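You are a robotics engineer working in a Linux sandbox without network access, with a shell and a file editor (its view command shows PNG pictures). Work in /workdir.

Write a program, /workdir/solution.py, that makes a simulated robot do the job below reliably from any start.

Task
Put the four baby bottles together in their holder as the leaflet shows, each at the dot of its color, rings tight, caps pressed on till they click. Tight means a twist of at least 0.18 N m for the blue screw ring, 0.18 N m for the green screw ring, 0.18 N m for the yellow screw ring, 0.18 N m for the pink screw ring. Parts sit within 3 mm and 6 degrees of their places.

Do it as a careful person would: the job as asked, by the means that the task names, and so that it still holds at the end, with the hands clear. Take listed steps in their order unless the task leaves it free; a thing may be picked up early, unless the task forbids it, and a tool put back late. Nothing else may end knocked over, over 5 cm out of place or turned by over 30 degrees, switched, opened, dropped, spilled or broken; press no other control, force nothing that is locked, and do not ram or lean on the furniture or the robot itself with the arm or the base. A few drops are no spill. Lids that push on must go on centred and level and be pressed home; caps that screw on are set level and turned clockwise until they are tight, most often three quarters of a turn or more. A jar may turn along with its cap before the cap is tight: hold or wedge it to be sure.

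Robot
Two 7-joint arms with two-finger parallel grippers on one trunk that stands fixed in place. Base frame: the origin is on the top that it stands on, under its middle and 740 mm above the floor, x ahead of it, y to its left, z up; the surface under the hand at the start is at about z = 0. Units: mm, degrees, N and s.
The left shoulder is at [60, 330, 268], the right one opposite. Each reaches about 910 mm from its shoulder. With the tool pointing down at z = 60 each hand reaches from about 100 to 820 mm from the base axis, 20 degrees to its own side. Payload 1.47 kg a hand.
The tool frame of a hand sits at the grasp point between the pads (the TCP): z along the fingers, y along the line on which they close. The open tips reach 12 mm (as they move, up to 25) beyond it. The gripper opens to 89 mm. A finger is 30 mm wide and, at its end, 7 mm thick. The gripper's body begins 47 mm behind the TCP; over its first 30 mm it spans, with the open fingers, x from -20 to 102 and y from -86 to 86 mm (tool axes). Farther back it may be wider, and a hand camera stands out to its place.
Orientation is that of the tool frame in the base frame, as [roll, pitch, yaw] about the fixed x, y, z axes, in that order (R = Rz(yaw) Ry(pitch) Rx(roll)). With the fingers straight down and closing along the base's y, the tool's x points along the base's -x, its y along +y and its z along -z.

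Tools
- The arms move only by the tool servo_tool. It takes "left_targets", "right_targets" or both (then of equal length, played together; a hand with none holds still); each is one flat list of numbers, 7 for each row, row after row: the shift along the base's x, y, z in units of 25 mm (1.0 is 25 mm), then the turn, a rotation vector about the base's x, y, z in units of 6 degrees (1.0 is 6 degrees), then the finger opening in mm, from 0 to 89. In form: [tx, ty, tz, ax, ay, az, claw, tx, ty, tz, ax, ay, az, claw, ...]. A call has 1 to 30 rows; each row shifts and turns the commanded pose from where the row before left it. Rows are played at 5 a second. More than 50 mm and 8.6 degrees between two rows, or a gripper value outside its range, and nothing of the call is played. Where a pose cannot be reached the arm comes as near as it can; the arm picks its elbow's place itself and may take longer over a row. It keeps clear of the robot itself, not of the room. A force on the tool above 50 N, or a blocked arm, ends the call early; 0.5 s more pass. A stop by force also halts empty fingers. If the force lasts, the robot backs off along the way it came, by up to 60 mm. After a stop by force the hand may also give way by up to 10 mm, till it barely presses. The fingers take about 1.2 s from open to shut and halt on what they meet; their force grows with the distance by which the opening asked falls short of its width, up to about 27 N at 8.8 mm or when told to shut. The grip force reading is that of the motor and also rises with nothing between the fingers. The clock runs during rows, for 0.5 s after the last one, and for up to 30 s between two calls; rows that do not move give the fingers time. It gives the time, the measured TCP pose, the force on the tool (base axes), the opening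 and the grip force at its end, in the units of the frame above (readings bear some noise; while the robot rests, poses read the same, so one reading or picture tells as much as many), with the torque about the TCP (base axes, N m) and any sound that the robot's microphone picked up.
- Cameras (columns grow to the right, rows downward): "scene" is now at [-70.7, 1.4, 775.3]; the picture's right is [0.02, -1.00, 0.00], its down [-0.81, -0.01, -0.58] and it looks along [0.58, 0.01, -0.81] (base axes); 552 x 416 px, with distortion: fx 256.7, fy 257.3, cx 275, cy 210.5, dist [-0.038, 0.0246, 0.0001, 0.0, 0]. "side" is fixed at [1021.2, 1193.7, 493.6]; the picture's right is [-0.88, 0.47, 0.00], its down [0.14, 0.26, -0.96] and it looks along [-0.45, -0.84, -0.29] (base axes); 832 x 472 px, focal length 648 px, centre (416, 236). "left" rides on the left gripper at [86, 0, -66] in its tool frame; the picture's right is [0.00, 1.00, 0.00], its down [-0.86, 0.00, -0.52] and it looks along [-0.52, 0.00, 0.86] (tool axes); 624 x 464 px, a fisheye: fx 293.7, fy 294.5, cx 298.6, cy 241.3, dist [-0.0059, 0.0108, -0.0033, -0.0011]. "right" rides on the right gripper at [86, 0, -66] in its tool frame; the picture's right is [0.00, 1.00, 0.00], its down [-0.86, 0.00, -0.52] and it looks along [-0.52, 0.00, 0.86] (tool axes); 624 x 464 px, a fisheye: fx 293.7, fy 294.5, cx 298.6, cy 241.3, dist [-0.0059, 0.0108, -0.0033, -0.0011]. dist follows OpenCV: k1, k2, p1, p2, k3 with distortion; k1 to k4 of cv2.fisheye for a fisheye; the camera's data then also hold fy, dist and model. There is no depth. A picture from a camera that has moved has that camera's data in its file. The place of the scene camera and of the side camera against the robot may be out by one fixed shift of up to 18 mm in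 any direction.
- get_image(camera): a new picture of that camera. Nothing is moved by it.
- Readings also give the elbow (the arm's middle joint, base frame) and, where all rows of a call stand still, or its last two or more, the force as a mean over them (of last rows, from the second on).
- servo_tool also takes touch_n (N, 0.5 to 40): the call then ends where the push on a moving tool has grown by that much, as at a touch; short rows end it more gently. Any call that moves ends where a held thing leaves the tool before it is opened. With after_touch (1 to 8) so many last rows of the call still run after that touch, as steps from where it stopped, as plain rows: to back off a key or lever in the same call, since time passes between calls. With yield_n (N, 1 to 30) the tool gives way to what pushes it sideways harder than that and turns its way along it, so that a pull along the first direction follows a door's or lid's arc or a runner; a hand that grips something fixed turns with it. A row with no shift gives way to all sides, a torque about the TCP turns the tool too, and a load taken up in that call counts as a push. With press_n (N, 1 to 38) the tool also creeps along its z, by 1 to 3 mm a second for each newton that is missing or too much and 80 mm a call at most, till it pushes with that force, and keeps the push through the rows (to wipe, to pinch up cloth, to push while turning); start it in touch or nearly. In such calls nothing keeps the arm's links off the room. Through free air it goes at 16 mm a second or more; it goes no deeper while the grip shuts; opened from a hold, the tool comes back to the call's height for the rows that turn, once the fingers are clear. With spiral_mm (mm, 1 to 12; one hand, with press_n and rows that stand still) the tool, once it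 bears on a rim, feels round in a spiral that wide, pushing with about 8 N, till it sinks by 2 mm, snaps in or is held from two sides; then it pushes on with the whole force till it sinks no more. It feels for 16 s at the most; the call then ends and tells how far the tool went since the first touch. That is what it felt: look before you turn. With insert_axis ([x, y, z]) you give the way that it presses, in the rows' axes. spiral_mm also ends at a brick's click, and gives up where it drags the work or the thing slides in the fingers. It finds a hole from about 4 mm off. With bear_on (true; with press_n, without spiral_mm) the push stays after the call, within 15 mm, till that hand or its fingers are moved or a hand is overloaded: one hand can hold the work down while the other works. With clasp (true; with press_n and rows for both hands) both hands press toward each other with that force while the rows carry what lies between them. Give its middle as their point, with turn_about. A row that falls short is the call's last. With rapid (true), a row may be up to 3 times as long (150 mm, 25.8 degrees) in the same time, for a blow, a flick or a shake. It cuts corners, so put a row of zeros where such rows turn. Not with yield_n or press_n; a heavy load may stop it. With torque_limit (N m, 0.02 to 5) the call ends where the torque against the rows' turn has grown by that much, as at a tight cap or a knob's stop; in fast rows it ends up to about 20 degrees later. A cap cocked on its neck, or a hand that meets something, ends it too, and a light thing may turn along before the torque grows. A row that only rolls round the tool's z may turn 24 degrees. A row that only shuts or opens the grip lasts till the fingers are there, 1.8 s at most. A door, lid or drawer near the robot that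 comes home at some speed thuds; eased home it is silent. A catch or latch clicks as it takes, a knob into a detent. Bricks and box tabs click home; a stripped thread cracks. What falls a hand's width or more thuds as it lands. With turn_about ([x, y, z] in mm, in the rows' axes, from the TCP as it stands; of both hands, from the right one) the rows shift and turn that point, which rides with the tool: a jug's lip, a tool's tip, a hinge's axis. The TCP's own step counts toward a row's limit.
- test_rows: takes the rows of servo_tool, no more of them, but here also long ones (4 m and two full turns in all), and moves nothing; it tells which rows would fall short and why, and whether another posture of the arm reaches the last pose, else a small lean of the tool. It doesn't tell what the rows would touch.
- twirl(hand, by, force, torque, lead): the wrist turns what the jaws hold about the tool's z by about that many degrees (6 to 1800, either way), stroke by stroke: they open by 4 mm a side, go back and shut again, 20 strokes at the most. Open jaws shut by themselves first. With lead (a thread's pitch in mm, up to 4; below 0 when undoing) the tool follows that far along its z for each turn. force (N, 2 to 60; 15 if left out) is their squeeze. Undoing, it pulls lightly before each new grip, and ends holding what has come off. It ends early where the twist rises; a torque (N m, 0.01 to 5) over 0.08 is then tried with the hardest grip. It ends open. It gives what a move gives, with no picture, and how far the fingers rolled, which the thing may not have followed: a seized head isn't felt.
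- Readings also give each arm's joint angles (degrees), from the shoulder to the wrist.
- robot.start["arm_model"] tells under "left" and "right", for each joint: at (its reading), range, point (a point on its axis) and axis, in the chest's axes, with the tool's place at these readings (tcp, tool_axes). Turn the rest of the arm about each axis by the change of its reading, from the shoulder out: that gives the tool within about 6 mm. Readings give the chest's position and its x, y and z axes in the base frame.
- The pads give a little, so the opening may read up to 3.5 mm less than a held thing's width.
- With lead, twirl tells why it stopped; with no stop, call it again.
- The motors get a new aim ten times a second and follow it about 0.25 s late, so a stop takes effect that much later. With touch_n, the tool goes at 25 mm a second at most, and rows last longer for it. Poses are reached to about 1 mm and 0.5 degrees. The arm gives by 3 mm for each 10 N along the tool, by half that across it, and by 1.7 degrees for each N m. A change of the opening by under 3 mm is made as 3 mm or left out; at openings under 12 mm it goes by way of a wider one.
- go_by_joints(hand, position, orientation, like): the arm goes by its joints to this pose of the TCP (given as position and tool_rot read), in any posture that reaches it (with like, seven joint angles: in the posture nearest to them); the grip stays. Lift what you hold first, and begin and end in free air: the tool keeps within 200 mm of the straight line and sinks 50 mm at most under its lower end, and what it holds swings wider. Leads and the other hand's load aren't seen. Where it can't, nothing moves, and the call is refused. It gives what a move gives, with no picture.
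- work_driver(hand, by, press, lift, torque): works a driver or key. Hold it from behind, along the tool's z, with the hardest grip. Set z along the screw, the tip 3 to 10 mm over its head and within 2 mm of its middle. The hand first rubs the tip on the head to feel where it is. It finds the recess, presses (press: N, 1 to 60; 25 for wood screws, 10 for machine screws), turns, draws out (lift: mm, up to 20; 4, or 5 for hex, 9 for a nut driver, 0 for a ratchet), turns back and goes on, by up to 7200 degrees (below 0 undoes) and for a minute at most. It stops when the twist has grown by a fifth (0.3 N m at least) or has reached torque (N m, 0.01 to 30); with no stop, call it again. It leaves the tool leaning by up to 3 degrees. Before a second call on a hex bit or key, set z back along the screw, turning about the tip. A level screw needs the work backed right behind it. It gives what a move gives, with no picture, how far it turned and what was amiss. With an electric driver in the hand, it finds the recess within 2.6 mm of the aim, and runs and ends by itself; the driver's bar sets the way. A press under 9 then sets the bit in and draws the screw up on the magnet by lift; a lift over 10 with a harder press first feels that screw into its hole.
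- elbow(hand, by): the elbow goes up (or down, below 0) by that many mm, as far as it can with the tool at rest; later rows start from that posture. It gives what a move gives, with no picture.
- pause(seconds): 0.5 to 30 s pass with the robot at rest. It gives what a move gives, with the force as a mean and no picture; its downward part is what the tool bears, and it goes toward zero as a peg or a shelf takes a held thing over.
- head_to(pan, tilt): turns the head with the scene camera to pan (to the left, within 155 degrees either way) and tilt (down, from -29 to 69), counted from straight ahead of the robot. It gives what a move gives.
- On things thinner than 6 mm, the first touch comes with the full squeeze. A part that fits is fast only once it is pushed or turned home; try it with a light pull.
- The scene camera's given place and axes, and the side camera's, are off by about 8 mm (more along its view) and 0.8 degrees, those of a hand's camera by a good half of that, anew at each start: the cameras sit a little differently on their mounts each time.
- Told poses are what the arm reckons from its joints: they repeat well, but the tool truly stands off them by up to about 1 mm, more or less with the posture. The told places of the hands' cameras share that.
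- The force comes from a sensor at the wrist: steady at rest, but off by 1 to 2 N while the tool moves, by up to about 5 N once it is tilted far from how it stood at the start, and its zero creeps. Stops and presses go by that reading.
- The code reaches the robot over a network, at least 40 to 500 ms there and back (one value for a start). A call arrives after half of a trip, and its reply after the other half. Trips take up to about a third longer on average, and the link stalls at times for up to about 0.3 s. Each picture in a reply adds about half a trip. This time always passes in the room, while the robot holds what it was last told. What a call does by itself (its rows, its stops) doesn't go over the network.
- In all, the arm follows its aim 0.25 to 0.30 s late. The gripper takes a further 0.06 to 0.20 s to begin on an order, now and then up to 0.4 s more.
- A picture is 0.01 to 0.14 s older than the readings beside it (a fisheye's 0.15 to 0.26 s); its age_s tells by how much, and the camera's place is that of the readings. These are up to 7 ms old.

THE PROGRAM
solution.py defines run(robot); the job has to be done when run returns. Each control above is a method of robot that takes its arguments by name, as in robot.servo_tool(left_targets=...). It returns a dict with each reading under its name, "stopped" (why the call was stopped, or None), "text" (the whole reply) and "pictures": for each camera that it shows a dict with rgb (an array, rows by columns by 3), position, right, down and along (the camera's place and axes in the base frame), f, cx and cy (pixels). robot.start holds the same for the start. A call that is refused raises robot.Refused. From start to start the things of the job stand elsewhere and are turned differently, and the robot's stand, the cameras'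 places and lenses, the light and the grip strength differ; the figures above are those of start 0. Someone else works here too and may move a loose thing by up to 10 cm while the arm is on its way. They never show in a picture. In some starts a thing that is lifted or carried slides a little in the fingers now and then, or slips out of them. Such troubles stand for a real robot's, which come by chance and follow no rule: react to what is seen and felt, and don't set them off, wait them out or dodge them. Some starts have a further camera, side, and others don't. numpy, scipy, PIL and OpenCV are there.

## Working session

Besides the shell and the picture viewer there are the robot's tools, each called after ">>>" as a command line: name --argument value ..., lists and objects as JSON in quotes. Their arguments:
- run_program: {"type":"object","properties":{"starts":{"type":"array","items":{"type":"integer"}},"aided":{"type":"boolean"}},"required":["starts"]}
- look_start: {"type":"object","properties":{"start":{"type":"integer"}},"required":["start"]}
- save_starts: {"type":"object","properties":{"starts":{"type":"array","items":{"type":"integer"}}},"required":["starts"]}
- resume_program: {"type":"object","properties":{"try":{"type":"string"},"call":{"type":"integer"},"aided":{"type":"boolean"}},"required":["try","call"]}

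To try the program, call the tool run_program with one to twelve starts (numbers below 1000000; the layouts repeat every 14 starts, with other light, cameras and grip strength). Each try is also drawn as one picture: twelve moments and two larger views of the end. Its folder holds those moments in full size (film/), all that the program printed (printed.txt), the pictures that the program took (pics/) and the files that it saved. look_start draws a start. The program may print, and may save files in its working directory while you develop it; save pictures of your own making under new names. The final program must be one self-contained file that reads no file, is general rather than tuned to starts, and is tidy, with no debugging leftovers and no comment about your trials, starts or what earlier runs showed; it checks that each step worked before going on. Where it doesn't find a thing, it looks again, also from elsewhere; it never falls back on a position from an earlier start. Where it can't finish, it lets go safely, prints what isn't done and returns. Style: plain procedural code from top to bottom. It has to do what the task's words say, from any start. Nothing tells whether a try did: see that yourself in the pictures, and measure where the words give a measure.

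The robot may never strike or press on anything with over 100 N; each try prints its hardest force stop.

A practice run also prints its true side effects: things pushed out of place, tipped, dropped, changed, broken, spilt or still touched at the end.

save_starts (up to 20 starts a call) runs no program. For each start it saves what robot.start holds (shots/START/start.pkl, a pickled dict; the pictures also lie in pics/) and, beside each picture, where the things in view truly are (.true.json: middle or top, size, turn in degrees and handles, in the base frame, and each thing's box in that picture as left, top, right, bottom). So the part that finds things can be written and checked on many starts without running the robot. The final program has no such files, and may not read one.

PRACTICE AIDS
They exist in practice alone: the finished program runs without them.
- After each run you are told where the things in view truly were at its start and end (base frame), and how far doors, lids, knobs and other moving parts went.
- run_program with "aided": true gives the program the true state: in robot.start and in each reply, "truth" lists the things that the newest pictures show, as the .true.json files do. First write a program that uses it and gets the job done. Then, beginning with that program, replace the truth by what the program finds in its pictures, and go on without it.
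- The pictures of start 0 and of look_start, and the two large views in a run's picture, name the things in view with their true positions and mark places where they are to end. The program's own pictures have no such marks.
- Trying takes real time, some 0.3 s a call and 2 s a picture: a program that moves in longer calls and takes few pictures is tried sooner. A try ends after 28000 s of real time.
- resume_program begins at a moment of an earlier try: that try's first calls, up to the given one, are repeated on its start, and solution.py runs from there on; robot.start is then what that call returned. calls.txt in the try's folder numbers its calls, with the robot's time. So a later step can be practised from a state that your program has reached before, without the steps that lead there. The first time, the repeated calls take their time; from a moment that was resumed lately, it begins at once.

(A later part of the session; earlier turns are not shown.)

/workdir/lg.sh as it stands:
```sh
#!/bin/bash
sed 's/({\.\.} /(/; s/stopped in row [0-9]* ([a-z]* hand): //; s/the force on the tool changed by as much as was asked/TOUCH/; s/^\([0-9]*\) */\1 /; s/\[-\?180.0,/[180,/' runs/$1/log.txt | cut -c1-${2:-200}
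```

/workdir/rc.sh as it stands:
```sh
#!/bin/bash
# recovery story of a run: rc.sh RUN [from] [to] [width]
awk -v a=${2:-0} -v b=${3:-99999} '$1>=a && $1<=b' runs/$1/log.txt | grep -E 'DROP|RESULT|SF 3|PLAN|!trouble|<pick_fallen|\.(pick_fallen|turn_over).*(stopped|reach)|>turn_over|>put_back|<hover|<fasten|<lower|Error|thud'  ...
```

>>> run_program --starts '[299,300,302,305,307,308,211,198]' --aided true

```text
start 299: the program ran to its end; ended at 3292 s after 1490 calls; force stops 1, the hardest at 50 N; side effects: none; picture: runs/047_start299/film.png
truly, at the start (base frame, mm): bottle holder middle [198.0, -252.0, 16.0], turned 90.0 degrees; blue baby bottle middle [223.0, -549.0, 60.0], turned 86.0 degrees; vent tube middle [308.0, -663.0, 52.0], turned 86.0 degrees; rubber nipple middle [296.0, -24.0, 28.0], turned 90.0 degrees; green baby bottle middle [136.0, -591.0, 60.0], turned 86.0 degrees; vent tube middle [311.0, -607.0, 52.0], turned 86.0 degrees; rubber nipple middle [296.0, 60.0, 28.0], turned 90.0 degrees; yellow baby bottle middle [142.0, -499.0, 60.0], turned 86.0 degrees; vent tube middle [315.0, -551.0, 52.0], turned 86.0 degrees; rubber nipple middle [296.0, 144.0, 28.0], turned 90.0 degrees; pink baby bottle middle [217.0, -640.0, 60.0], turned 86.0 degrees; vent tube middle [319.0, -495.0, 52.0], turned 86.0 degrees; rubber nipple middle [296.0, 228.0, 28.0], turned 90.0 degrees; blue screw ring middle [212.0, 144.0, 19.0], turned 90.0 degrees; blue bottle cap middle [126.0, 60.0, 33.0], turned 90.0 degrees; green screw ring middle [212.0, -24.0, 19.0], turned 90.0 degrees
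truly, at the end (base frame, mm): bottle holder middle [200.0, -253.0, 16.0], turned 90.0 degrees; blue baby bottle middle [194.0, -381.0, 60.0], turned 36.0 degrees; vent tube middle [295.0, -677.0, 17.0], turned 93.0 degrees; rubber nipple middle [302.0, -28.0, 28.0], turned 89.0 degrees; green baby bottle middle [193.0, -296.0, 60.0], turned 79.0 degrees; vent tube middle [193.0, -296.0, 79.0], turned 78.0 degrees; rubber nipple middle [195.0, -381.0, 131.0], turned 38.0 degrees; yellow baby bottle middle [193.0, -210.0, 60.0], turned 175.0 degrees; vent tube middle [192.0, -126.0, 79.0], turned -2.0 degrees; rubber nipple middle [298.0, 140.0, 28.0], turned 90.0 degrees; pink baby bottle middle [192.0, -126.0, 60.0], turned 87.0 degrees; vent tube middle [194.0, -381.0, 79.0], turned 32.0 degrees; rubber nipple middle [298.0, 224.0, 28.0], turned 90.0 degrees; blue screw ring middle [194.0, -381.0, 109.0], turned -29.0 degrees; blue bottle cap middle [194.0, -381.0, 135.0], turned -36.0 degrees; green screw ring middle [210.0, -32.0, 19.0], turned 87.0 degrees
not done: the pink bottle, from its nipple on
not done: the yellow bottle, from its tube on
not done: the green bottle, from its nipple on

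start 300: the program ran to its end; ended at 884 s after 436 calls; force stops 0; side effects: baby ring blue on the floor; picture: runs/047_start300/film.png
truly, at the start (base frame, mm): bottle holder middle [381.0, -104.0, 16.0], turned 96.0 degrees; blue baby bottle middle [458.0, -418.0, 60.0], turned 99.0 degrees; vent tube middle [566.0, -509.0, 52.0], turned 99.0 degrees; rubber nipple middle [546.0, 126.0, 28.0], turned 90.0 degrees; green baby bottle middle [383.0, -479.0, 60.0], turned 99.0 degrees; vent tube middle [557.0, -454.0, 52.0], turned 99.0 degrees; rubber nipple middle [546.0, 210.0, 28.0], turned 90.0 degrees; yellow baby bottle middle [368.0, -388.0, 60.0], turned 99.0 degrees; vent tube middle [548.0, -399.0, 52.0], turned 99.0 degrees; rubber nipple middle [546.0, 294.0, 28.0], turned 90.0 degrees; pink baby bottle middle [473.0, -509.0, 60.0], turned 99.0 degrees; vent tube middle [539.0, -344.0, 52.0], turned 99.0 degrees; rubber nipple middle [546.0, 378.0, 28.0], turned 90.0 degrees; blue screw ring middle [462.0, 294.0, 19.0], turned 90.0 degrees; blue bottle cap middle [376.0, 210.0, 33.0], turned 90.0 degrees; green screw ring middle [462.0, 126.0, 19.0], turned 90.0 degrees
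truly, at the end (base frame, mm): bottle holder middle [381.0, -104.0, 16.0], turned 96.0 degrees; blue baby bottle middle [387.0, -232.0, 60.0], turned 105.0 degrees; vent tube middle [370.0, -62.0, 79.0], turned -35.0 degrees; rubber nipple middle [546.0, 126.0, 28.0], turned 90.0 degrees; green baby bottle middle [378.0, -147.0, 60.0], turned 105.0 degrees; vent tube middle [386.0, -232.0, 79.0], turned 105.0 degrees; rubber nipple middle [387.0, -232.0, 131.0], turned 94.0 degrees; yellow baby bottle middle [370.0, -62.0, 60.0], turned 106.0 degrees; vent tube middle [362.0, 22.0, 79.0], turned -107.0 degrees; rubber nipple middle [546.0, 294.0, 28.0], turned 90.0 degrees; pink baby bottle middle [363.0, 22.0, 60.0], turned 103.0 degrees; vent tube middle [378.0, -147.0, 79.0], turned 104.0 degrees; rubber nipple middle [546.0, 378.0, 28.0], turned 90.0 degrees; blue screw ring middle [812.0, -177.0, -731.0], turned -112.0 degrees; blue bottle cap middle [376.0, 210.0, 33.0], turned 90.0 degrees; green screw ring middle [462.0, 126.0, 19.0], turned 90.0 degrees
not done: the pink bottle, from its nipple on
not done: the yellow bottle, from its nipple on
not done: the green bottle, from its nipple on
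not done: the blue bottle, from its ring on

start 302: the program ran to its end; ended at 1102 s after 566 calls; force stops 1, the hardest at 50 N; side effects: none; picture: runs/047_start302/film.png
truly, at the start (base frame, mm): bottle holder middle [438.0, -16.0, 16.0], turned 78.0 degrees; blue baby bottle middle [450.0, -299.0, 60.0], turned 93.0 degrees; vent tube middle [549.0, -401.0, 52.0], turned 93.0 degrees; rubber nipple middle [546.0, 226.0, 28.0], turned 90.0 degrees; green baby bottle middle [369.0, -352.0, 60.0], turned 93.0 degrees; vent tube middle [545.0, -346.0, 52.0], turned 93.0 degrees; rubber nipple middle [546.0, 310.0, 28.0], turned 90.0 degrees; yellow baby bottle middle [364.0, -260.0, 60.0], turned 93.0 degrees; vent tube middle [542.0, -290.0, 52.0], turned 93.0 degrees; rubber nipple middle [546.0, 394.0, 28.0], turned 90.0 degrees; pink baby bottle middle [456.0, -391.0, 60.0], turned 93.0 degrees; vent tube middle [538.0, -234.0, 52.0], turned 93.0 degrees; rubber nipple middle [546.0, 478.0, 28.0], turned 90.0 degrees; blue screw ring middle [462.0, 394.0, 19.0], turned 90.0 degrees; blue bottle cap middle [376.0, 310.0, 33.0], turned 90.0 degrees; green screw ring middle [462.0, 226.0, 19.0], turned 90.0 degrees
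truly, at the end (base frame, mm): bottle holder middle [439.0, -16.0, 16.0], turned 78.0 degrees; blue baby bottle middle [405.0, -140.0, 60.0], turned 73.0 degrees; vent tube middle [441.0, 27.0, 79.0], turned -161.0 degrees; rubber nipple middle [404.0, -141.0, 131.0], turned 69.0 degrees; green baby bottle middle [423.0, -56.0, 60.0], turned 79.0 degrees; vent tube middle [423.0, -56.0, 79.0], turned 81.0 degrees; rubber nipple middle [546.0, 310.0, 28.0], turned 90.0 degrees; yellow baby bottle middle [441.0, 27.0, 60.0], turned 79.0 degrees; vent tube middle [405.0, -140.0, 79.0], turned 73.0 degrees; rubber nipple middle [546.0, 394.0, 28.0], turned 90.0 degrees; pink baby bottle middle [459.0, 109.0, 60.0], turned 80.0 degrees; vent tube middle [459.0, 109.0, 79.0], turned -163.0 degrees; rubber nipple middle [546.0, 478.0, 28.0], turned 90.0 degrees; blue screw ring middle [405.0, -140.0, 109.0], turned -74.0 degrees; blue bottle cap middle [405.0, -140.0, 135.0], turned -47.0 degrees; green screw ring middle [462.0, 226.0, 19.0], turned 91.0 degrees
not done: the pink bottle, from its nipple on
not done: the yellow bottle, from its nipple on
not done: the green bottle, from its nipple on

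start 305: the program ran to its end; ended at 1674 s after 739 calls; force stops 0; side effects: none; picture: runs/047_start305/film.png
truly, at the start (base frame, mm): bottle holder middle [395.0, -101.0, 16.0], turned 85.0 degrees; blue baby bottle middle [457.0, -396.0, 60.0], turned 95.0 degrees; vent tube middle [558.0, -496.0, 52.0], turned 95.0 degrees; rubber nipple middle [546.0, 126.0, 28.0], turned 90.0 degrees; green baby bottle middle [377.0, -451.0, 60.0], turned 95.0 degrees; vent tube middle [553.0, -440.0, 52.0], turned 95.0 degrees; rubber nipple middle [546.0, 210.0, 28.0], turned 90.0 degrees; yellow baby bottle middle [369.0, -359.0, 60.0], turned 95.0 degrees; vent tube middle [548.0, -384.0, 52.0], turned 95.0 degrees; rubber nipple middle [546.0, 294.0, 28.0], turned 90.0 degrees; pink baby bottle middle [465.0, -488.0, 60.0], turned 95.0 degrees; vent tube middle [544.0, -329.0, 52.0], turned 95.0 degrees; rubber nipple middle [546.0, 378.0, 28.0], turned 90.0 degrees; blue screw ring middle [462.0, 294.0, 19.0], turned 90.0 degrees; blue bottle cap middle [376.0, 210.0, 33.0], turned 90.0 degrees; green screw ring middle [462.0, 126.0, 19.0], turned 90.0 degrees
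truly, at the end (base frame, mm): bottle holder middle [396.0, -101.0, 16.0], turned 85.0 degrees; blue baby bottle middle [380.0, -228.0, 60.0], turned 83.0 degrees; vent tube middle [414.0, -177.0, 17.0], turned -46.0 degrees; rubber nipple middle [546.0, 126.0, 28.0], turned 90.0 degrees; green baby bottle middle [386.0, -143.0, 60.0], turned 89.0 degrees; vent tube middle [380.0, -228.0, 79.0], turned 85.0 degrees; rubber nipple middle [546.0, 210.0, 28.0], turned 90.0 degrees; yellow baby bottle middle [394.0, -58.0, 60.0], turned 90.0 degrees; vent tube middle [400.0, 27.0, 79.0], turned -156.0 degrees; rubber nipple middle [546.0, 294.0, 28.0], turned 90.0 degrees; pink baby bottle middle [399.0, 27.0, 60.0], turned 89.0 degrees; vent tube middle [386.0, -143.0, 79.0], turned 91.0 degrees; rubber nipple middle [380.0, -228.0, 131.0], turned -108.0 degrees; blue screw ring middle [380.0, -228.0, 109.0], turned -106.0 degrees; blue bottle cap middle [380.0, -228.0, 135.0], turned 155.0 degrees; green screw ring middle [462.0, 126.0, 19.0], turned 90.0 degrees
not done: the pink bottle, from its nipple on
not done: the yellow bottle, from its tube on
not done: the green bottle, from its nipple on

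start 307: the program ran to its end; ended at 1600 s after 839 calls; force stops 0; side effects: none; picture: runs/047_start307/film.png
truly, at the start (base frame, mm): bottle holder middle [403.0, -16.0, 16.0], turned 78.0 degrees; blue baby bottle middle [450.0, -308.0, 60.0], turned 92.0 degrees; vent tube middle [546.0, -413.0, 52.0], turned 92.0 degrees; rubber nipple middle [546.0, 226.0, 28.0], turned 90.0 degrees; green baby bottle middle [368.0, -359.0, 60.0], turned 92.0 degrees; vent tube middle [544.0, -357.0, 52.0], turned 92.0 degrees; rubber nipple middle [546.0, 310.0, 28.0], turned 90.0 degrees; yellow baby bottle middle [365.0, -267.0, 60.0], turned 92.0 degrees; vent tube middle [542.0, -301.0, 52.0], turned 92.0 degrees; rubber nipple middle [546.0, 394.0, 28.0], turned 90.0 degrees; pink baby bottle middle [453.0, -400.0, 60.0], turned 92.0 degrees; vent tube middle [540.0, -245.0, 52.0], turned 92.0 degrees; rubber nipple middle [546.0, 478.0, 28.0], turned 90.0 degrees; blue screw ring middle [462.0, 394.0, 19.0], turned 90.0 degrees; blue bottle cap middle [376.0, 310.0, 33.0], turned 90.0 degrees; green screw ring middle [462.0, 226.0, 19.0], turned 90.0 degrees
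truly, at the end (base frame, mm): bottle holder middle [402.0, -16.0, 16.0], turned 78.0 degrees; blue baby bottle middle [369.0, -139.0, 60.0], turned 74.0 degrees; vent tube middle [387.0, -57.0, 79.0], turned 80.0 degrees; rubber nipple middle [546.0, 226.0, 28.0], turned 90.0 degrees; green baby bottle middle [387.0, -57.0, 60.0], turned 79.0 degrees; vent tube middle [422.0, 109.0, 79.0], turned 38.0 degrees; rubber nipple middle [546.0, 310.0, 28.0], turned 90.0 degrees; yellow baby bottle middle [405.0, 26.0, 60.0], turned 33.0 degrees; vent tube middle [368.0, -139.0, 79.0], turned 74.0 degrees; rubber nipple middle [369.0, -139.0, 131.0], turned 73.0 degrees; pink baby bottle middle [422.0, 110.0, 60.0], turned 77.0 degrees; vent tube middle [465.0, -48.0, 40.0], turned 6.0 degrees; rubber nipple middle [546.0, 478.0, 28.0], turned 90.0 degrees; blue screw ring middle [369.0, -139.0, 109.0], turned 154.0 degrees; blue bottle cap middle [369.0, -139.0, 135.0], turned 37.0 degrees; green screw ring middle [462.0, 226.0, 19.0], turned 90.0 degrees
not done: the pink bottle, from its nipple on
not done: the yellow bottle, from its tube on
not done: the green bottle, from its nipple on

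start 308: the program ran to its end; ended at 832 s after 442 calls; force stops 0; side effects: none; picture: runs/047_start308/film.png
truly, at the start (base frame, mm): bottle holder middle [452.0, -4.0, 16.0], turned 97.0 degrees; blue baby bottle middle [469.0, -305.0, 60.0], turned 91.0 degrees; vent tube middle [562.0, -411.0, 52.0], turned 91.0 degrees; rubber nipple middle [546.0, 226.0, 28.0], turned 90.0 degrees; green baby bottle middle [385.0, -354.0, 60.0], turned 91.0 degrees; vent tube middle [561.0, -355.0, 52.0], turned 91.0 degrees; rubber nipple middle [546.0, 310.0, 28.0], turned 90.0 degrees; yellow baby bottle middle [384.0, -262.0, 60.0], turned 91.0 degrees; vent tube middle [561.0, -299.0, 52.0], turned 91.0 degrees; rubber nipple middle [546.0, 394.0, 28.0], turned 90.0 degrees; pink baby bottle middle [470.0, -397.0, 60.0], turned 91.0 degrees; vent tube middle [560.0, -243.0, 52.0], turned 91.0 degrees; rubber nipple middle [546.0, 478.0, 28.0], turned 90.0 degrees; blue screw ring middle [462.0, 394.0, 19.0], turned 90.0 degrees; blue bottle cap middle [376.0, 310.0, 33.0], turned 90.0 degrees; green screw ring middle [462.0, 226.0, 19.0], turned 90.0 degrees
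truly, at the end (base frame, mm): bottle holder middle [453.0, -5.0, 16.0], turned 97.0 degrees; blue baby bottle middle [461.0, -133.0, 60.0], turned 92.0 degrees; vent tube middle [450.0, -49.0, 79.0], turned 98.0 degrees; rubber nipple middle [461.0, -134.0, 131.0], turned 91.0 degrees; green baby bottle middle [450.0, -49.0, 60.0], turned 97.0 degrees; vent tube middle [431.0, 121.0, 79.0], turned -6.0 degrees; rubber nipple middle [546.0, 310.0, 28.0], turned 90.0 degrees; yellow baby bottle middle [441.0, 36.0, 60.0], turned 97.0 degrees; vent tube middle [461.0, -134.0, 79.0], turned 92.0 degrees; rubber nipple middle [546.0, 394.0, 28.0], turned 90.0 degrees; pink baby bottle middle [432.0, 121.0, 60.0], turned 96.0 degrees; vent tube middle [441.0, 36.0, 79.0], turned 89.0 degrees; rubber nipple middle [546.0, 478.0, 28.0], turned 90.0 degrees; blue screw ring middle [461.0, -133.0, 109.0], turned 22.0 degrees; blue bottle cap middle [461.0, -133.0, 135.0], turned 151.0 degrees; green screw ring middle [462.0, 226.0, 19.0], turned 90.0 degrees
not done: the pink bottle, from its nipple on
not done: the yellow bottle, from its nipple on
not done: the green bottle, from its nipple on

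start 211: the program ran to its end; ended at 1060 s after 545 calls; force stops 0; side effects: none; picture: runs/047_start211/film.png
truly, at the start (base frame, mm): bottle holder middle [417.0, -18.0, 16.0], turned 91.0 degrees; blue baby bottle middle [472.0, -303.0, 60.0], turned 90.0 degrees; vent tube middle [564.0, -411.0, 52.0], turned 90.0 degrees; rubber nipple middle [546.0, 226.0, 28.0], turned 90.0 degrees; green baby bottle middle [388.0, -351.0, 60.0], turned 90.0 degrees; vent tube middle [564.0, -355.0, 52.0], turned 90.0 degrees; rubber nipple middle [546.0, 310.0, 28.0], turned 90.0 degrees; yellow baby bottle middle [387.0, -259.0, 60.0], turned 90.0 degrees; vent tube middle [564.0, -299.0, 52.0], turned 90.0 degrees; rubber nipple middle [546.0, 394.0, 28.0], turned 90.0 degrees; pink baby bottle middle [472.0, -395.0, 60.0], turned 90.0 degrees; vent tube middle [563.0, -243.0, 52.0], turned 90.0 degrees; rubber nipple middle [546.0, 478.0, 28.0], turned 90.0 degrees; blue screw ring middle [462.0, 394.0, 19.0], turned 90.0 degrees; blue bottle cap middle [376.0, 310.0, 33.0], turned 90.0 degrees; green screw ring middle [462.0, 226.0, 19.0], turned 90.0 degrees
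truly, at the end (base frame, mm): bottle holder middle [417.0, -19.0, 16.0], turned 91.0 degrees; blue baby bottle middle [413.0, -147.0, 60.0], turned 83.0 degrees; vent tube middle [410.0, 24.0, 79.0], turned 80.0 degrees; rubber nipple middle [413.0, -147.0, 131.0], turned 82.0 degrees; green baby bottle middle [412.0, -62.0, 60.0], turned 90.0 degrees; vent tube middle [412.0, -62.0, 79.0], turned 92.0 degrees; rubber nipple middle [546.0, 310.0, 28.0], turned 90.0 degrees; yellow baby bottle middle [410.0, 23.0, 60.0], turned 91.0 degrees; vent tube middle [413.0, -147.0, 79.0], turned 83.0 degrees; rubber nipple middle [546.0, 394.0, 28.0], turned 90.0 degrees; pink baby bottle middle [409.0, 108.0, 60.0], turned 91.0 degrees; vent tube middle [408.0, 108.0, 79.0], turned 93.0 degrees; rubber nipple middle [546.0, 478.0, 28.0], turned 90.0 degrees; blue screw ring middle [413.0, -147.0, 109.0], turned -136.0 degrees; blue bottle cap middle [413.0, -147.0, 135.0], turned -80.0 degrees; green screw ring middle [462.0, 226.0, 19.0], turned 90.0 degrees
not done: the pink bottle, from its nipple on
not done: the yellow bottle, from its nipple on
not done: the green bottle, from its nipple on

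start 198: the program ran to its end; ended at 1007 s after 550 calls; force stops 0; side effects: none; picture: runs/047_start198/film.png
truly, at the start (base frame, mm): bottle holder middle [404.0, -15.0, 16.0], turned 83.0 degrees; blue baby bottle middle [457.0, -307.0, 60.0], turned 91.0 degrees; vent tube middle [551.0, -413.0, 52.0], turned 91.0 degrees; rubber nipple middle [546.0, 226.0, 28.0], turned 90.0 degrees; green baby bottle middle [374.0, -357.0, 60.0], turned 91.0 degrees; vent tube middle [550.0, -357.0, 52.0], turned 91.0 degrees; rubber nipple middle [546.0, 310.0, 28.0], turned 90.0 degrees; yellow baby bottle middle [372.0, -265.0, 60.0], turned 91.0 degrees; vent tube middle [549.0, -301.0, 52.0], turned 91.0 degrees; rubber nipple middle [546.0, 394.0, 28.0], turned 90.0 degrees; pink baby bottle middle [459.0, -399.0, 60.0], turned 91.0 degrees; vent tube middle [548.0, -245.0, 52.0], turned 91.0 degrees; rubber nipple middle [546.0, 478.0, 28.0], turned 90.0 degrees; blue screw ring middle [462.0, 394.0, 19.0], turned 90.0 degrees; blue bottle cap middle [376.0, 310.0, 33.0], turned 90.0 degrees; green screw ring middle [462.0, 226.0, 19.0], turned 90.0 degrees
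truly, at the end (base frame, mm): bottle holder middle [405.0, -16.0, 16.0], turned 84.0 degrees; blue baby bottle middle [385.0, -142.0, 60.0], turned 78.0 degrees; vent tube middle [404.0, 27.0, 79.0], turned 67.0 degrees; rubber nipple middle [385.0, -142.0, 131.0], turned 73.0 degrees; green baby bottle middle [394.0, -57.0, 60.0], turned 83.0 degrees; vent tube middle [385.0, -142.0, 79.0], turned 77.0 degrees; rubber nipple middle [546.0, 310.0, 28.0], turned 90.0 degrees; yellow baby bottle middle [404.0, 27.0, 60.0], turned 84.0 degrees; vent tube middle [413.0, 111.0, 79.0], turned 96.0 degrees; rubber nipple middle [546.0, 394.0, 28.0], turned 90.0 degrees; pink baby bottle middle [413.0, 111.0, 60.0], turned 85.0 degrees; vent tube middle [393.0, -57.0, 79.0], turned 84.0 degrees; rubber nipple middle [546.0, 478.0, 28.0], turned 90.0 degrees; blue screw ring middle [385.0, -142.0, 109.0], turned -133.0 degrees; blue bottle cap middle [385.0, -142.0, 135.0], turned 16.0 degrees; green screw ring middle [462.0, 226.0, 19.0], turned 90.0 degrees
not done: the pink bottle, from its nipple on
not done: the yellow bottle, from its nipple on
not done: the green bottle, from its nipple on
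```

```bash
cd /workdir; for s in 299 305 307; do echo "== $s"; ./rc.sh 047_start$s 0 99999 150 | awk '/DROP tube/{f=1} /RESULT nipple/{f=0} f' | head -48; done
```

```text
== 299
415 DROP tube pink [244,-327,238]
415 !trouble dropped on purpose
428 <fasten False
443 SF 3 tube 1.51 [281,-330,14] t77 0.45 [169,-331,25] t61 true (([282,-327,12] 77))
456 PLAN [266,-333,29] z [-0,-0,-10] x [9,2,-0] needed 75.00 clear 2.50 n 0
481 <pick_fallen 75.16
481 >put_back ()
512 SF 3 tube 1.40 [305,-296,13] t76 0.62 [307,-279,16] t86 true (([305,-294,12] 77))
525 PLAN [303,-281,31] z [0,-4,-9] x [0,-9,4] needed 100.00 clear 2.81 n 0
552 <pick_fallen 99.86
552 >turn_over (99.86)
614 <lower -0.90
643 <fasten True
643 RESULT tube pink None
654 <hover [309,-608,13]
691 <lower 0.40
710 <fasten True
710 RESULT tube green None
729 <hover [305,-663,13]
742 DROP tube yellow [255,-466,238]
742 !trouble dropped on purpose
755 <fasten False
771 SF 3 tube 0.61 [202,-427,14] t81 0.46 [227,-503,27] t92 true ()
801 SF 3 tube 0.43 [381,378,17] t86 0.37 [377,416,13] t75 true ()
820 SF 3 tube 0.60 [262,224,13] t79 0.59 [297,145,47] t175 true ()
845 SF 3 tube 0.54 [460,-666,21] t75 0.49 [439,-664,21] t78 true ()
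865 SF 3 tube 0.45 [464,-552,17] t70 0.43 [545,-500,26] t70 true ()
888 SF 3 tube 0.43 [518,-519,16] t70 0.43 [457,-562,20] t72 true ()
920 SF 3 tube 0.44 [454,-457,21] t81 0.39 [479,-405,24] t63 true ()
941 SF 3 tube 0.39 [545,-38,26] t97 0.38 [450,-48,25] t100 true ()
971 SF 3 tube 0.41 [455,-51,14] t73 0.32 [476,-153,36] t104 true ()
995 SF 3 tube 0.35 [751,-287,32] t117 0.35 [726,-285,33] t107 true ()
1014 SF 3 tube 0.69 [261,-32,12] t78 0.66 [241,-98,16] t84 true ()
1053 SF 3 tube 0.76 [161,-31,15] t83 0.73 [260,-30,15] t83 true ()
1073 SF 3 tube 0.79 [262,-31,14] t81 0.69 [165,-34,22] t95 true ()
1094 SF 3 tube 0.48 [166,-346,22] t68 0.45 [213,-423,17] t83 true ()
1127 SF 3 tube 0.68 [296,147,47] t174 0.66 [262,226,13] t79 true ()
1154 SF 3 tube 0.45 [546,-550,24] t72 0.40 [583,-487,21] t65 true ()
1179 SF 3 tube 0.47 [509,-557,21] t71 0.44 [451,-536,12] t77 true ()
1206 PLAN [251,-17,31] z [4,-3,-8] x [-0,-9,3] needed 100.00 clear -2.92 n 36
1226 .pick_fallen [234,-7,59] [-149,-18,-94] F [0,0,0] g 25.20 0.00 TOUCH 
1228 !trouble MISS tube
1238 SF 3 tube 0.83 [261,-30,13] t80 0.80 [163,-32,13] t80 true ()
1252 PLAN [254,2,28] z [3,-4,-8] x [1,9,-4] needed -105.00 clear -3.16 n 34
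1275 .pick_fallen [248,10,43] [158,24,83] F [-0,0,0] g 25.20 0.20 TOUCH 
1278 !trouble MISS tube
1302 SF 3 tube 0.86 [262,-31,13] t80 0.77 [163,-32,14] t80 true ()
1316 PLAN [262,-24,22] z [0,0,-10] x [0,10,0] needed -80.00 clear -4.44 n 37
== 305
278 DROP tube pink [490,-221,238]
278 !trouble dropped on purpose
282 <fasten False
293 SF 3 tube 1.56 [457,-223,16] t83 0.90 [543,-330,51] t4 true (([455,-224,17] 85))
293 PLAN [453,-222,35] z [-1,0,-9] x [9,-2,-1] needed 75.00 clear 2.17 n 2
326 <pick_fallen 74.82
326 >put_back ()
358 SF 3 tube 1.47 [504,-72,11] t76 0.56 [505,-87,16] t84 true (([503,-73,12] 77))
358 PLAN [502,-90,28] z [0,0,-10] x [-0,-10,-0] needed -80.00 clear 2.70 n 0
393 <pick_fallen -80.06
393 >turn_over (-80.06)
442 <lower 0.40
466 <fasten True
466 RESULT tube pink None
478 <hover [544,-328,13]
499 <lower 0.50
522 <fasten True
522 RESULT tube green None
534 <hover [558,-496,13]
549 DROP tube yellow [486,-304,238]
549 !trouble dropped on purpose
552 <fasten False
564 SF 3 tube 0.56 [428,-248,13] t79 0.55 [508,-346,15] t79 true ()
596 SF 3 tube 1.00 [547,375,43] t175 0.70 [547,210,45] t179 true ()
596 PLAN [547,374,70] z [-0,-0,-10] x [4,-9,0] needed 185.00 clear 35.09 n 18
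629 !trouble MISS tube
641 SF 3 tube 0.82 [547,374,47] t172 0.79 [547,293,45] t176 true ()
666 SF 3 tube 0.80 [548,372,45] t170 0.67 [546,208,45] t175 true ()
684 SF 3 tube 0.76 [511,382,15] t72 0.69 [415,384,14] t73 true ()
702 SF 3 tube 0.93 [548,124,43] t176 0.91 [546,205,44] t171 true ()
702 PLAN [549,124,70] z [0,-0,-10] x [8,-5,0] needed 185.00 clear 38.97 n 19
736 !trouble MISS tube
747 SF 3 tube 0.82 [512,117,16] t84 0.79 [549,208,47] t173 true ()
773 SF 3 tube 0.95 [547,377,45] t177 0.80 [547,293,45] t177 true ()
773 PLAN [547,376,74] z [0,0,-10] x [9,-3,0] needed 185.00 clear 35.26 n 21
806 !trouble MISS tube
817 SF 3 tube 0.93 [544,376,44] t176 0.75 [547,292,45] t176 true ()
817 PLAN [543,376,79] z [-0,-0,-10] x [8,5,-0] needed 175.00 clear 27.60 n 21
848 !trouble MISS tube
860 SF 3 tube 0.86 [545,377,46] t178 0.81 [546,292,45] t176 true ()
860 PLAN [545,376,63] z [0,0,-10] x [1,9,0] needed 180.00 clear 30.04 n 20
891 <pick_fallen 180.18
891 >turn_over (180.18)
913 .turn_over [429,-97,300] [-90,0,-0] F [0,-0,1] g 37.20 0.10 TOUCH 
930 >put_back ()
962 SF 3 tube 1.22 [417,-177,17] t81 0.56 [502,-103,38] t170 true (([415,-177,17] 85))
962 PLAN [423,-188,31] z [-5,3,-7] x [7,5,-3] needed 55.00 clear -4.15 n 6
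990 .pick_fallen [433,-194,44] [-139,18,36] F [0,-0,2] g 24.80 0.10 TOUCH 
== 307
298 DROP tube pink [477,-54,237]
298 !trouble dropped on purpose
301 <fasten False
310 SF 3 tube 0.66 [464,-51,40] t167 0.43 [428,-98,14] t72 true (([465,-48,40] 168))
334 SF 3 tube 0.69 [512,231,15] t71 0.65 [415,226,16] t85 true ()
350 SF 3 tube 0.70 [509,220,16] t85 0.68 [420,153,15] t83 true ()
376 SF 3 tube 1.10 [539,-358,51] t6 0.95 [544,-414,51] t2 true (([543,-357,52] 0))
390 <hover [543,-357,13]
409 <lower 0.30
428 <fasten True
428 RESULT tube pink None
439 <hover [545,-413,13]
457 <lower -0.10
476 <fasten True
476 RESULT tube green None
545 !trouble the left hand did not get to [342. 331. 281.]: stopped (left hand): the arm was blocked (upper arm on something outside); the commanded p
657 SF 3 tube 0.69 [511,219,16] t85 0.67 [415,226,17] t86 true ()
672 SF 3 tube 0.67 [509,229,17] t68 0.65 [418,153,15] t81 true ()
700 SF 3 tube 0.48 [427,-99,12] t75 0.43 [407,-191,14] t71 true ()
724 SF 3 tube 0.70 [463,-50,39] t168 0.44 [426,-97,11] t76 true (([465,-48,40] 168))
741 SF 3 tube 0.43 [564,226,16] t84 0.42 [577,218,15] t83 true ()
763 SF 3 tube 0.55 [512,224,15] t71 0.53 [546,361,33] t119 true ()
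789 SF 3 tube 0.44 [475,-265,14] t73 0.39 [374,-181,12] t77 true ()
815 SF 3 tube 0.43 [122,319,16] t82 0.38 [64,218,34] t106 true ()
841 SF 3 tube 0.64 [691,-474,21] t93 0.45 [693,-373,20] t88 true ()
864 SF 3 tube 0.68 [416,482,12] t78 0.66 [514,481,15] t75 true ()
864 !trouble the tube was not found
937 !trouble the left hand did not get to [339. 330. 278.]: stopped (left hand): the arm was blocked; the commanded pose is now the measured one
1070 SF 3 tube 0.69 [511,219,16] t85 0.64 [414,219,17] t86 true ()
1089 SF 3 tube 0.71 [510,220,16] t85 0.68 [420,153,15] t82 true ()
1120 SF 3 tube 0.44 [374,-182,12] t78 0.41 [413,-267,17] t68 true ()
1137 SF 3 tube 0.39 [435,-264,19] t83 0.38 [378,-265,20] t87 true ()
1164 SF 3 tube 0.70 [463,-52,38] t166 0.42 [464,45,29] t107 true (([465,-48,40] 168))
1181 SF 3 tube 0.43 [578,227,17] t86 0.33 [717,246,31] t107 true ()
1202 SF 3 tube 0.57 [512,226,12] t77 0.54 [548,413,18] t66 true ()
1229 SF 3 tube 0.46 [89,-358,41] t171 0.43 [117,-348,20] t91 true ()
1258 SF 3 tube 0.63 [412,226,19] t87 0.51 [495,226,19] t84 true ()
1276 SF 3 tube 0.39 [32,292,40] t176 0.38 [77,296,25] t75 true ()
1301 SF 3 tube 0.62 [690,-474,23] t94 0.46 [691,-372,20] t92 true ()
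1323 SF 3 tube 0.70 [417,482,13] t80 0.68 [514,485,12] t75 true ()
1323 !trouble the tube was not found
1323 RESULT tube yellow the tube was not found
1342 <hover [546,393,10]
1358 <lower 0.70
1362 <fasten True
```

```bash
cd /workdir && for s in 300 302 308 211 198; do echo "== $s"; ./rc.sh 047_start$s 0 99999 140 | awk '/DROP tube/{f=1} /RESULT tube/{if(f)print; f=0} f' | grep -v '<fasten\|<hover' | head -22; done
```

```text
== 300
296 DROP tube pink [456,-187,238]
296 !trouble dropped on purpose
312 SF 3 tube 1.37 [454,-240,12] t77 0.52 [437,-239,16] t72 true (([455,-240,12] 77))
312 PLAN [464,-233,30] z [-4,0,-8] x [0,10,0] needed -75.00 clear 0.38 n 1
345 <pick_fallen -75.06
345 >turn_over (-75.06)
400 <lower -0.70
424 RESULT tube pink None
510 DROP tube yellow [474,-298,237]
510 !trouble dropped on purpose
525 SF 3 tube 1.35 [473,-309,17] t68 0.53 [513,-354,16] t81 true (([473,-309,17] 68))
525 PLAN [474,-301,28] z [0,-1,-9] x [2,9,-1] needed -75.00 clear 2.99 n 0
558 <pick_fallen -75.03
558 >turn_over (-75.03)
583 .turn_over [428,93,300] [89,0,0] F [0,1,0] g 37.20 0.60 TOUCH 
613 <lower -1.10
636 RESULT tube yellow None
== 302
250 DROP tube pink [495,-34,237]
250 !trouble dropped on purpose
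262 SF 3 tube 1.35 [586,-110,17] t75 0.60 [579,-100,19] t88 true (([589,-110,12] 77))
262 PLAN [577,-96,32] z [-0,-0,-10] x [-5,8,-0] needed -75.00 clear 2.88 n 0
295 <pick_fallen -74.90
295 >turn_over (-74.90)
346 <lower -0.19
368 RESULT tube pink None
443 DROP tube yellow [462,-60,238]
443 !trouble dropped on purpose
456 SF 3 tube 1.33 [491,-76,18] t86 0.91 [484,-75,18] t82 true (([492,-73,17] 85))
456 PLAN [478,-75,37] z [-1,0,-9] x [9,-0,-1] needed 75.00 clear 2.21 n 0
488 <pick_fallen 74.60
488 >put_back ()
517 SF 3 tube 1.39 [549,-3,13] t77 0.57 [547,-21,20] t84 true (([549,-2,12] 77))
517 PLAN [545,-19,28] z [0,-0,-10] x [-2,-9,0] needed -75.00 clear 2.48 n 0
553 <pick_fallen -74.96
553 >turn_over (-74.96)
574 .turn_over [430,95,300] [90,-0,0] F [1,-0,0] g 37.10 0.20 TOUCH 
600 <lower -0.20
622 RESULT tube yellow None
== 308
258 DROP tube pink [553,-328,238]
258 !trouble dropped on purpose
273 SF 3 tube 1.09 [493,-314,49] t179 0.79 [558,-412,52] t5 true (([493,-314,49] 180))
273 PLAN [493,-313,76] z [0,-0,-10] x [10,-0,0] needed 180.00 clear 23.37 n 5
303 <pick_fallen 180.09
303 >turn_over (180.09)
324 .turn_over [431,95,299] [89,0,0] F [0,1,-0] g 36.40 0.20 TOUCH 
350 <lower 0.20
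372 RESULT tube pink None
449 DROP tube yellow [442,35,237]
449 !trouble dropped on purpose
467 RESULT tube yellow None
== 211
266 DROP tube pink [516,-134,238]
266 !trouble dropped on purpose
279 SF 3 tube 1.30 [500,-164,13] t77 0.51 [509,-154,18] t88 true (([501,-164,12] 77))
279 PLAN [508,-150,29] z [0,-0,-10] x [5,8,0] needed -75.00 clear 3.07 n 0
310 <pick_fallen -75.06
310 >turn_over (-75.06)
332 .turn_over [430,93,299] [89,0,0] F [0,0,-0] g 36.80 0.00 TOUCH 
358 <lower 0.10
379 RESULT tube pink None
456 DROP tube yellow [486,-194,238]
456 !trouble dropped on purpose
468 SF 3 tube 1.67 [461,-304,24] t76 0.54 [462,-307,29] t105 true (([462,-305,22] 77))
468 PLAN [458,-319,39] z [0,-0,-10] x [-1,-9,0] needed -75.00 clear 1.98 n 0
502 <pick_fallen -74.97
502 >turn_over (-74.97)
548 <lower 0.10
570 RESULT tube yellow None
== 198
252 DROP tube pink [411,110,237]
252 !trouble dropped on purpose
270 RESULT tube pink None
342 DROP tube yellow [494,-247,237]
342 !trouble dropped on purpose
356 SF 3 tube 1.54 [479,-202,17] t85 0.67 [483,-211,19] t86 true (([480,-203,17] 85))
356 PLAN [486,-217,28] z [-0,-0,-10] x [4,-9,0] needed -85.00 clear 3.33 n 0
386 .pick_fallen [486,-217,35] [176,-0,-66] F [-0,0,0] g 25.20 0.00 TOUCH 
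391 <pick_fallen -85.13
391 >turn_over (-85.13)
436 <lower 0.20
457 RESULT tube yellow None
```

```bash
cd /workdir && ./lg.sh 047_start307 170 | awk '$1>=476 && $1<=600' | grep -v "TRUE\|<fit" | head -50; cat /tmp/tubeev.py | head -60; cat /tmp/v0.py | head
```

```text
476 <fasten True
476 RESULT tube green None
476 >mount (tube yellow)
476 >hover (right tube yellow [407.3,-181.9,13.0] 0.00)
485 look 65 right [387.4,-181.6,165.0] q [25.0,-17.0,-0.0,145.0,-0.0,52.0,25.0]
485 >hover (right tube yellow [420.8,-119.4,13.0] 0.00)
490 look 66 right [401.2,-119.9,164.8] q [31.0,-8.0,0.0,137.0,0.0,51.0,32.0]
496 look 67 left [455.4,275.3,320.3] q [8.0,-16.0,0.0,118.0,-0.0,78.0,8.0]
500 look 68 right [434.0,-395.4,320.0] q [-12.0,-19.0,2.0,121.0,1.0,78.0,-11.0]
503 look 69 right [501.3,-96.6,319.7] q [19.0,4.0,9.0,97.0,-1.0,79.0,28.0]
508 look 70 left [493.6,77.6,320.1] q [21.0,4.0,10.0,96.0,-1.0,79.0,31.0]
513 look 71 right [301.4,-89.5,319.7] q [43.0,-27.0,1.0,127.0,1.0,80.0,44.0]
519 look 72 left [301.1,90.3,320.3] q [43.0,-27.0,2.0,128.0,1.0,80.0,44.0]
524 look 73 right [580.4,-330.2,319.8] q [-1.0,8.0,1.0,92.0,-0.0,80.0,0.0]
529 look 74 left [512.4,410.0,319.9] q [-11.0,-4.0,1.0,106.0,0.0,78.0,-10.0]
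529 >hover (left tube yellow [492.7,67.3,13.0] 0.00)
537 look 75 left [472.1,66.9,165.3] q [29.0,8.0,4.0,118.0,-0.0,54.0,33.0]
537 >hover (left tube yellow [213.5,366.4,13.0] 0.00)
539 >change_posture (left [0.0,-40.0,0.0,143.0,0.0,77.0,50.0] [-60.0,-15.0,49.0,118.0,-168.0,-72.0,-146.0])
541 .joints the left upper arm leant on something, up to 25 N
545 !trouble the left hand did not get to [342. 331. 281.]: stopped (left hand): the arm was blocked (upper arm on something outside); the commanded pose is now the measu
550 look 76 left [455.8,274.0,320.2] q [8.0,-16.0,0.0,118.0,-0.0,78.0,8.0]
554 look 77 right [433.9,-396.2,319.9] q [-12.0,-19.0,1.0,121.0,0.0,78.0,-10.0]
556 look 78 right [501.7,-96.9,319.6] q [21.0,4.0,8.0,97.0,-1.0,79.0,28.0]
561 look 79 left [492.4,78.9,319.6] q [20.0,4.0,11.0,97.0,-1.0,79.0,31.0]
567 look 80 right [300.5,-89.6,319.8] q [43.0,-27.0,2.0,128.0,1.0,80.0,44.0]
572 look 81 left [301.4,89.7,320.2] q [43.0,-27.0,2.0,128.0,1.0,79.0,44.0]
577 look 82 right [580.5,-328.7,319.0] q [0.0,8.0,-0.0,92.0,-0.0,80.0,0.0]
582 look 83 left [512.1,410.9,320.0] q [-12.0,-4.0,1.0,106.0,0.0,78.0,-10.0]
582 >hover (left tube yellow [492.6,67.7,13.0] 0.00)
590 look 84 left [471.4,66.7,165.5] q [31.0,7.0,2.0,119.0,0.0,54.0,33.0]
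590 >hover (left tube yellow [215.1,361.7,13.0] 0.00)
591 >change_posture (left [0.0,-40.0,0.0,143.0,0.0,77.0,50.0] [-60.0,-15.0,49.0,118.0,-168.0,-72.0,-146.0])
from dev import *
import time,sys
exec(open(sys.argv[1]).read())
S=pickle.load(open('/tmp/tubeset2.pkl','rb'))
part=int(sys.argv[2]) if len(sys.argv)>2 else None
out=[]
for k,s in enumerate(S):
    if part is not None and k%2!=part: continue
    vs=[develop(p,m) for p,m in s['pics']]
    for v in vs: prep(v)
    state.update(wells=s['wells'],order=COLOURS,next=dict.fromkeys(COLOURS,'bottle')); state['middle']=state['wells'].mean(0)
    t=time.process_time()
    spots=landing_spots('bottle',s['tcp']+[20,0,0],150,3.0) if len(vs)==3 else landing_spots('bottle',vs[0]['eye'],280,3.5)
    r=search_fallen(vs,'tube','white',spots[spots[:,2]<8])
    tl=lambda a: np.degrees(np.arccos(a[2]))
    tr=[max([(sc,np.linalg.norm(m-c),tl(a)-t_) for sc,m,a in r if np.linalg.norm(m-c)<12 and abs(tl(a)-t_)<25],default=(0,0,0)) for c,t_ in s['true']]
    fl=[(sc,m,a) for sc,m,a in r if all(np.linalg.norm(m-c)>12 or abs(tl(a)-t_)>25 for c,t_ in s['tubes'])]
    print(s['run'],s['i'],'i' if len(vs)==3 else 's',' '.join(f'T{t_} {x[0]:.2f} d{x[1]:.0f} a{x[2]:.0f}' for x,(c,t_) in zip(tr,s['true'])),'| F',*[f'{sc:.2f} {m.round()} t{tl(a):.0f}' for sc,m,a in fl[:1]],f'cpu{time.process_time()-t:.0f}',flush=True)
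    out.append((k,tr,fl[:3],r[:6]))
pickle.dump(out,open(f'/tmp/ev{part}.pkl','wb'))
def prep(v): pass
```

```bash
cd /workdir && grep -n "look" runs/047_start307/log.txt | awk '{sub(/^[0-9]*:/,""); if ($1>=300 && $1<=312) print}' | cut -c1-100; grep "look" runs/047_start305/log.txt | awk '$1>=552 && $1<=600' | cut -c1-100;  grep "look" runs/047_start299/log.txt | awk '$1>=750 && $1<=775' | cut -c1-100; cat vr.py
```

```text
301     look 42 right [393.3,116.0,199.6] q [52.0,18.0,1.0,99.0,-0.0,64.0,66.0]
306     look 43 right [460.3,-65.0,199.7] q [40.0,4.0,-7.0,117.0,1.0,59.0,64.0]
308     look 44 right [460.6,-65.5,199.4] q [38.0,4.0,-4.0,117.0,0.0,59.0,-0.0]
310     look 45 right [460.9,-65.7,200.6] q [35.0,4.0,-1.0,117.0,0.0,59.0,-65.0]
552     look 49 right [363.6,-55.5,200.5] q [40.0,-10.0,2.0,132.0,0.0,58.0,46.0]
559     look 50 right [466.6,-305.9,200.3] q [3.0,-10.0,0.0,133.0,0.0,57.0,65.0]
561     look 51 right [466.6,-305.9,200.2] q [8.0,-10.0,-4.0,133.0,-1.0,57.0,0.0]
564     look 52 right [466.6,-306.2,199.9] q [13.0,-10.0,-9.0,133.0,-2.0,57.0,-64.0]
579    look 53 left [456.2,275.1,320.3] q [7.0,-16.0,0.0,118.0,0.0,78.0,8.0]
592     look 54 left [519.7,276.6,200.0] q [11.0,0.0,-4.0,121.0,-0.0,59.0,-62.0]
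594     look 55 left [519.7,276.9,199.9] q [11.0,1.0,-4.0,121.0,0.0,59.0,2.0]
596     look 56 left [519.6,276.3,199.6] q [10.0,0.0,-4.0,121.0,0.0,58.0,68.0]
755     look 60 right [159.4,-213.1,199.7] q [27.0,-33.0,14.0,151.0,-172.0,-62.0,-146.0]
767     look 61 right [338.3,-524.7,200.0] q [-35.0,-24.0,0.0,145.0,-0.0,59.0,65.0]
769     look 62 right [338.7,-524.5,199.9] q [-24.0,-24.0,-10.0,145.0,-5.0,59.0,4.0]
771     look 63 right [338.5,-524.4,200.0] q [-12.0,-25.0,-21.0,145.0,-11.0,60.0,-56.0]
import sys,pickle,cv2,numpy as np
# vr.py out scale cols run idx...
out,sc,cols=sys.argv[1],float(sys.argv[2]),int(sys.argv[3])
rec=pickle.load(open(sys.argv[4]+'/rec.pkl','rb'))
ims=[]
for i in map(int,sys.argv[5:]):
    im=np.ascontiguousarray(rec[i][3]['rgb'][...,::-1]); cv2.putText(im,f'{i} {rec[i][1]} {rec[i][2]}',(5,20),0,0.6,(0,0,255),2)
    ims.append(cv2.resize(im,None,fx=sc,fy=sc,interpolation=cv2.INTER_CUBIC if sc>1 else cv2.INTER_AREA))
while len(ims)%cols: ims.append(np.zeros_like(ims[0]))
cv2.imwrite('v/'+out+'.png',np.vstack([np.hstack(ims[i:i+cols]) for i in range(0,len(ims),cols)]))
```

```bash
cd /workdir && python3 vr.py a 0.75 3 runs/047_start307 43 44 45 && python3 vr.py b 0.75 3 runs/047_start305 50 51 52 && python3 vr.py c 0.75 3 runs/047_start299 61 62 63 && python3 -c "
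import cv2,numpy as np
cv2.imwrite('v/a.png',np.vstack([cv2.imread(f'v/{n}.png') for n in 'abc']))"; ls runs/047_start307/film; grep -c "leant" runs/04*/log.txt | grep -v ":0"
```

```text
00_0s.png
01_51s.png
02_100s.png
03_159s.png
04_248s.png
05_392s.png
06_541s.png
07_712s.png
08_887s.png
09_1101s.png
10_1359s.png
11_1600s.png
runs/041_start191/log.txt:1
runs/041_start195/log.txt:2
runs/041_start198/log.txt:1
runs/041_start199/log.txt:4
runs/047_start305/log.txt:2
runs/047_start307/log.txt:2
```

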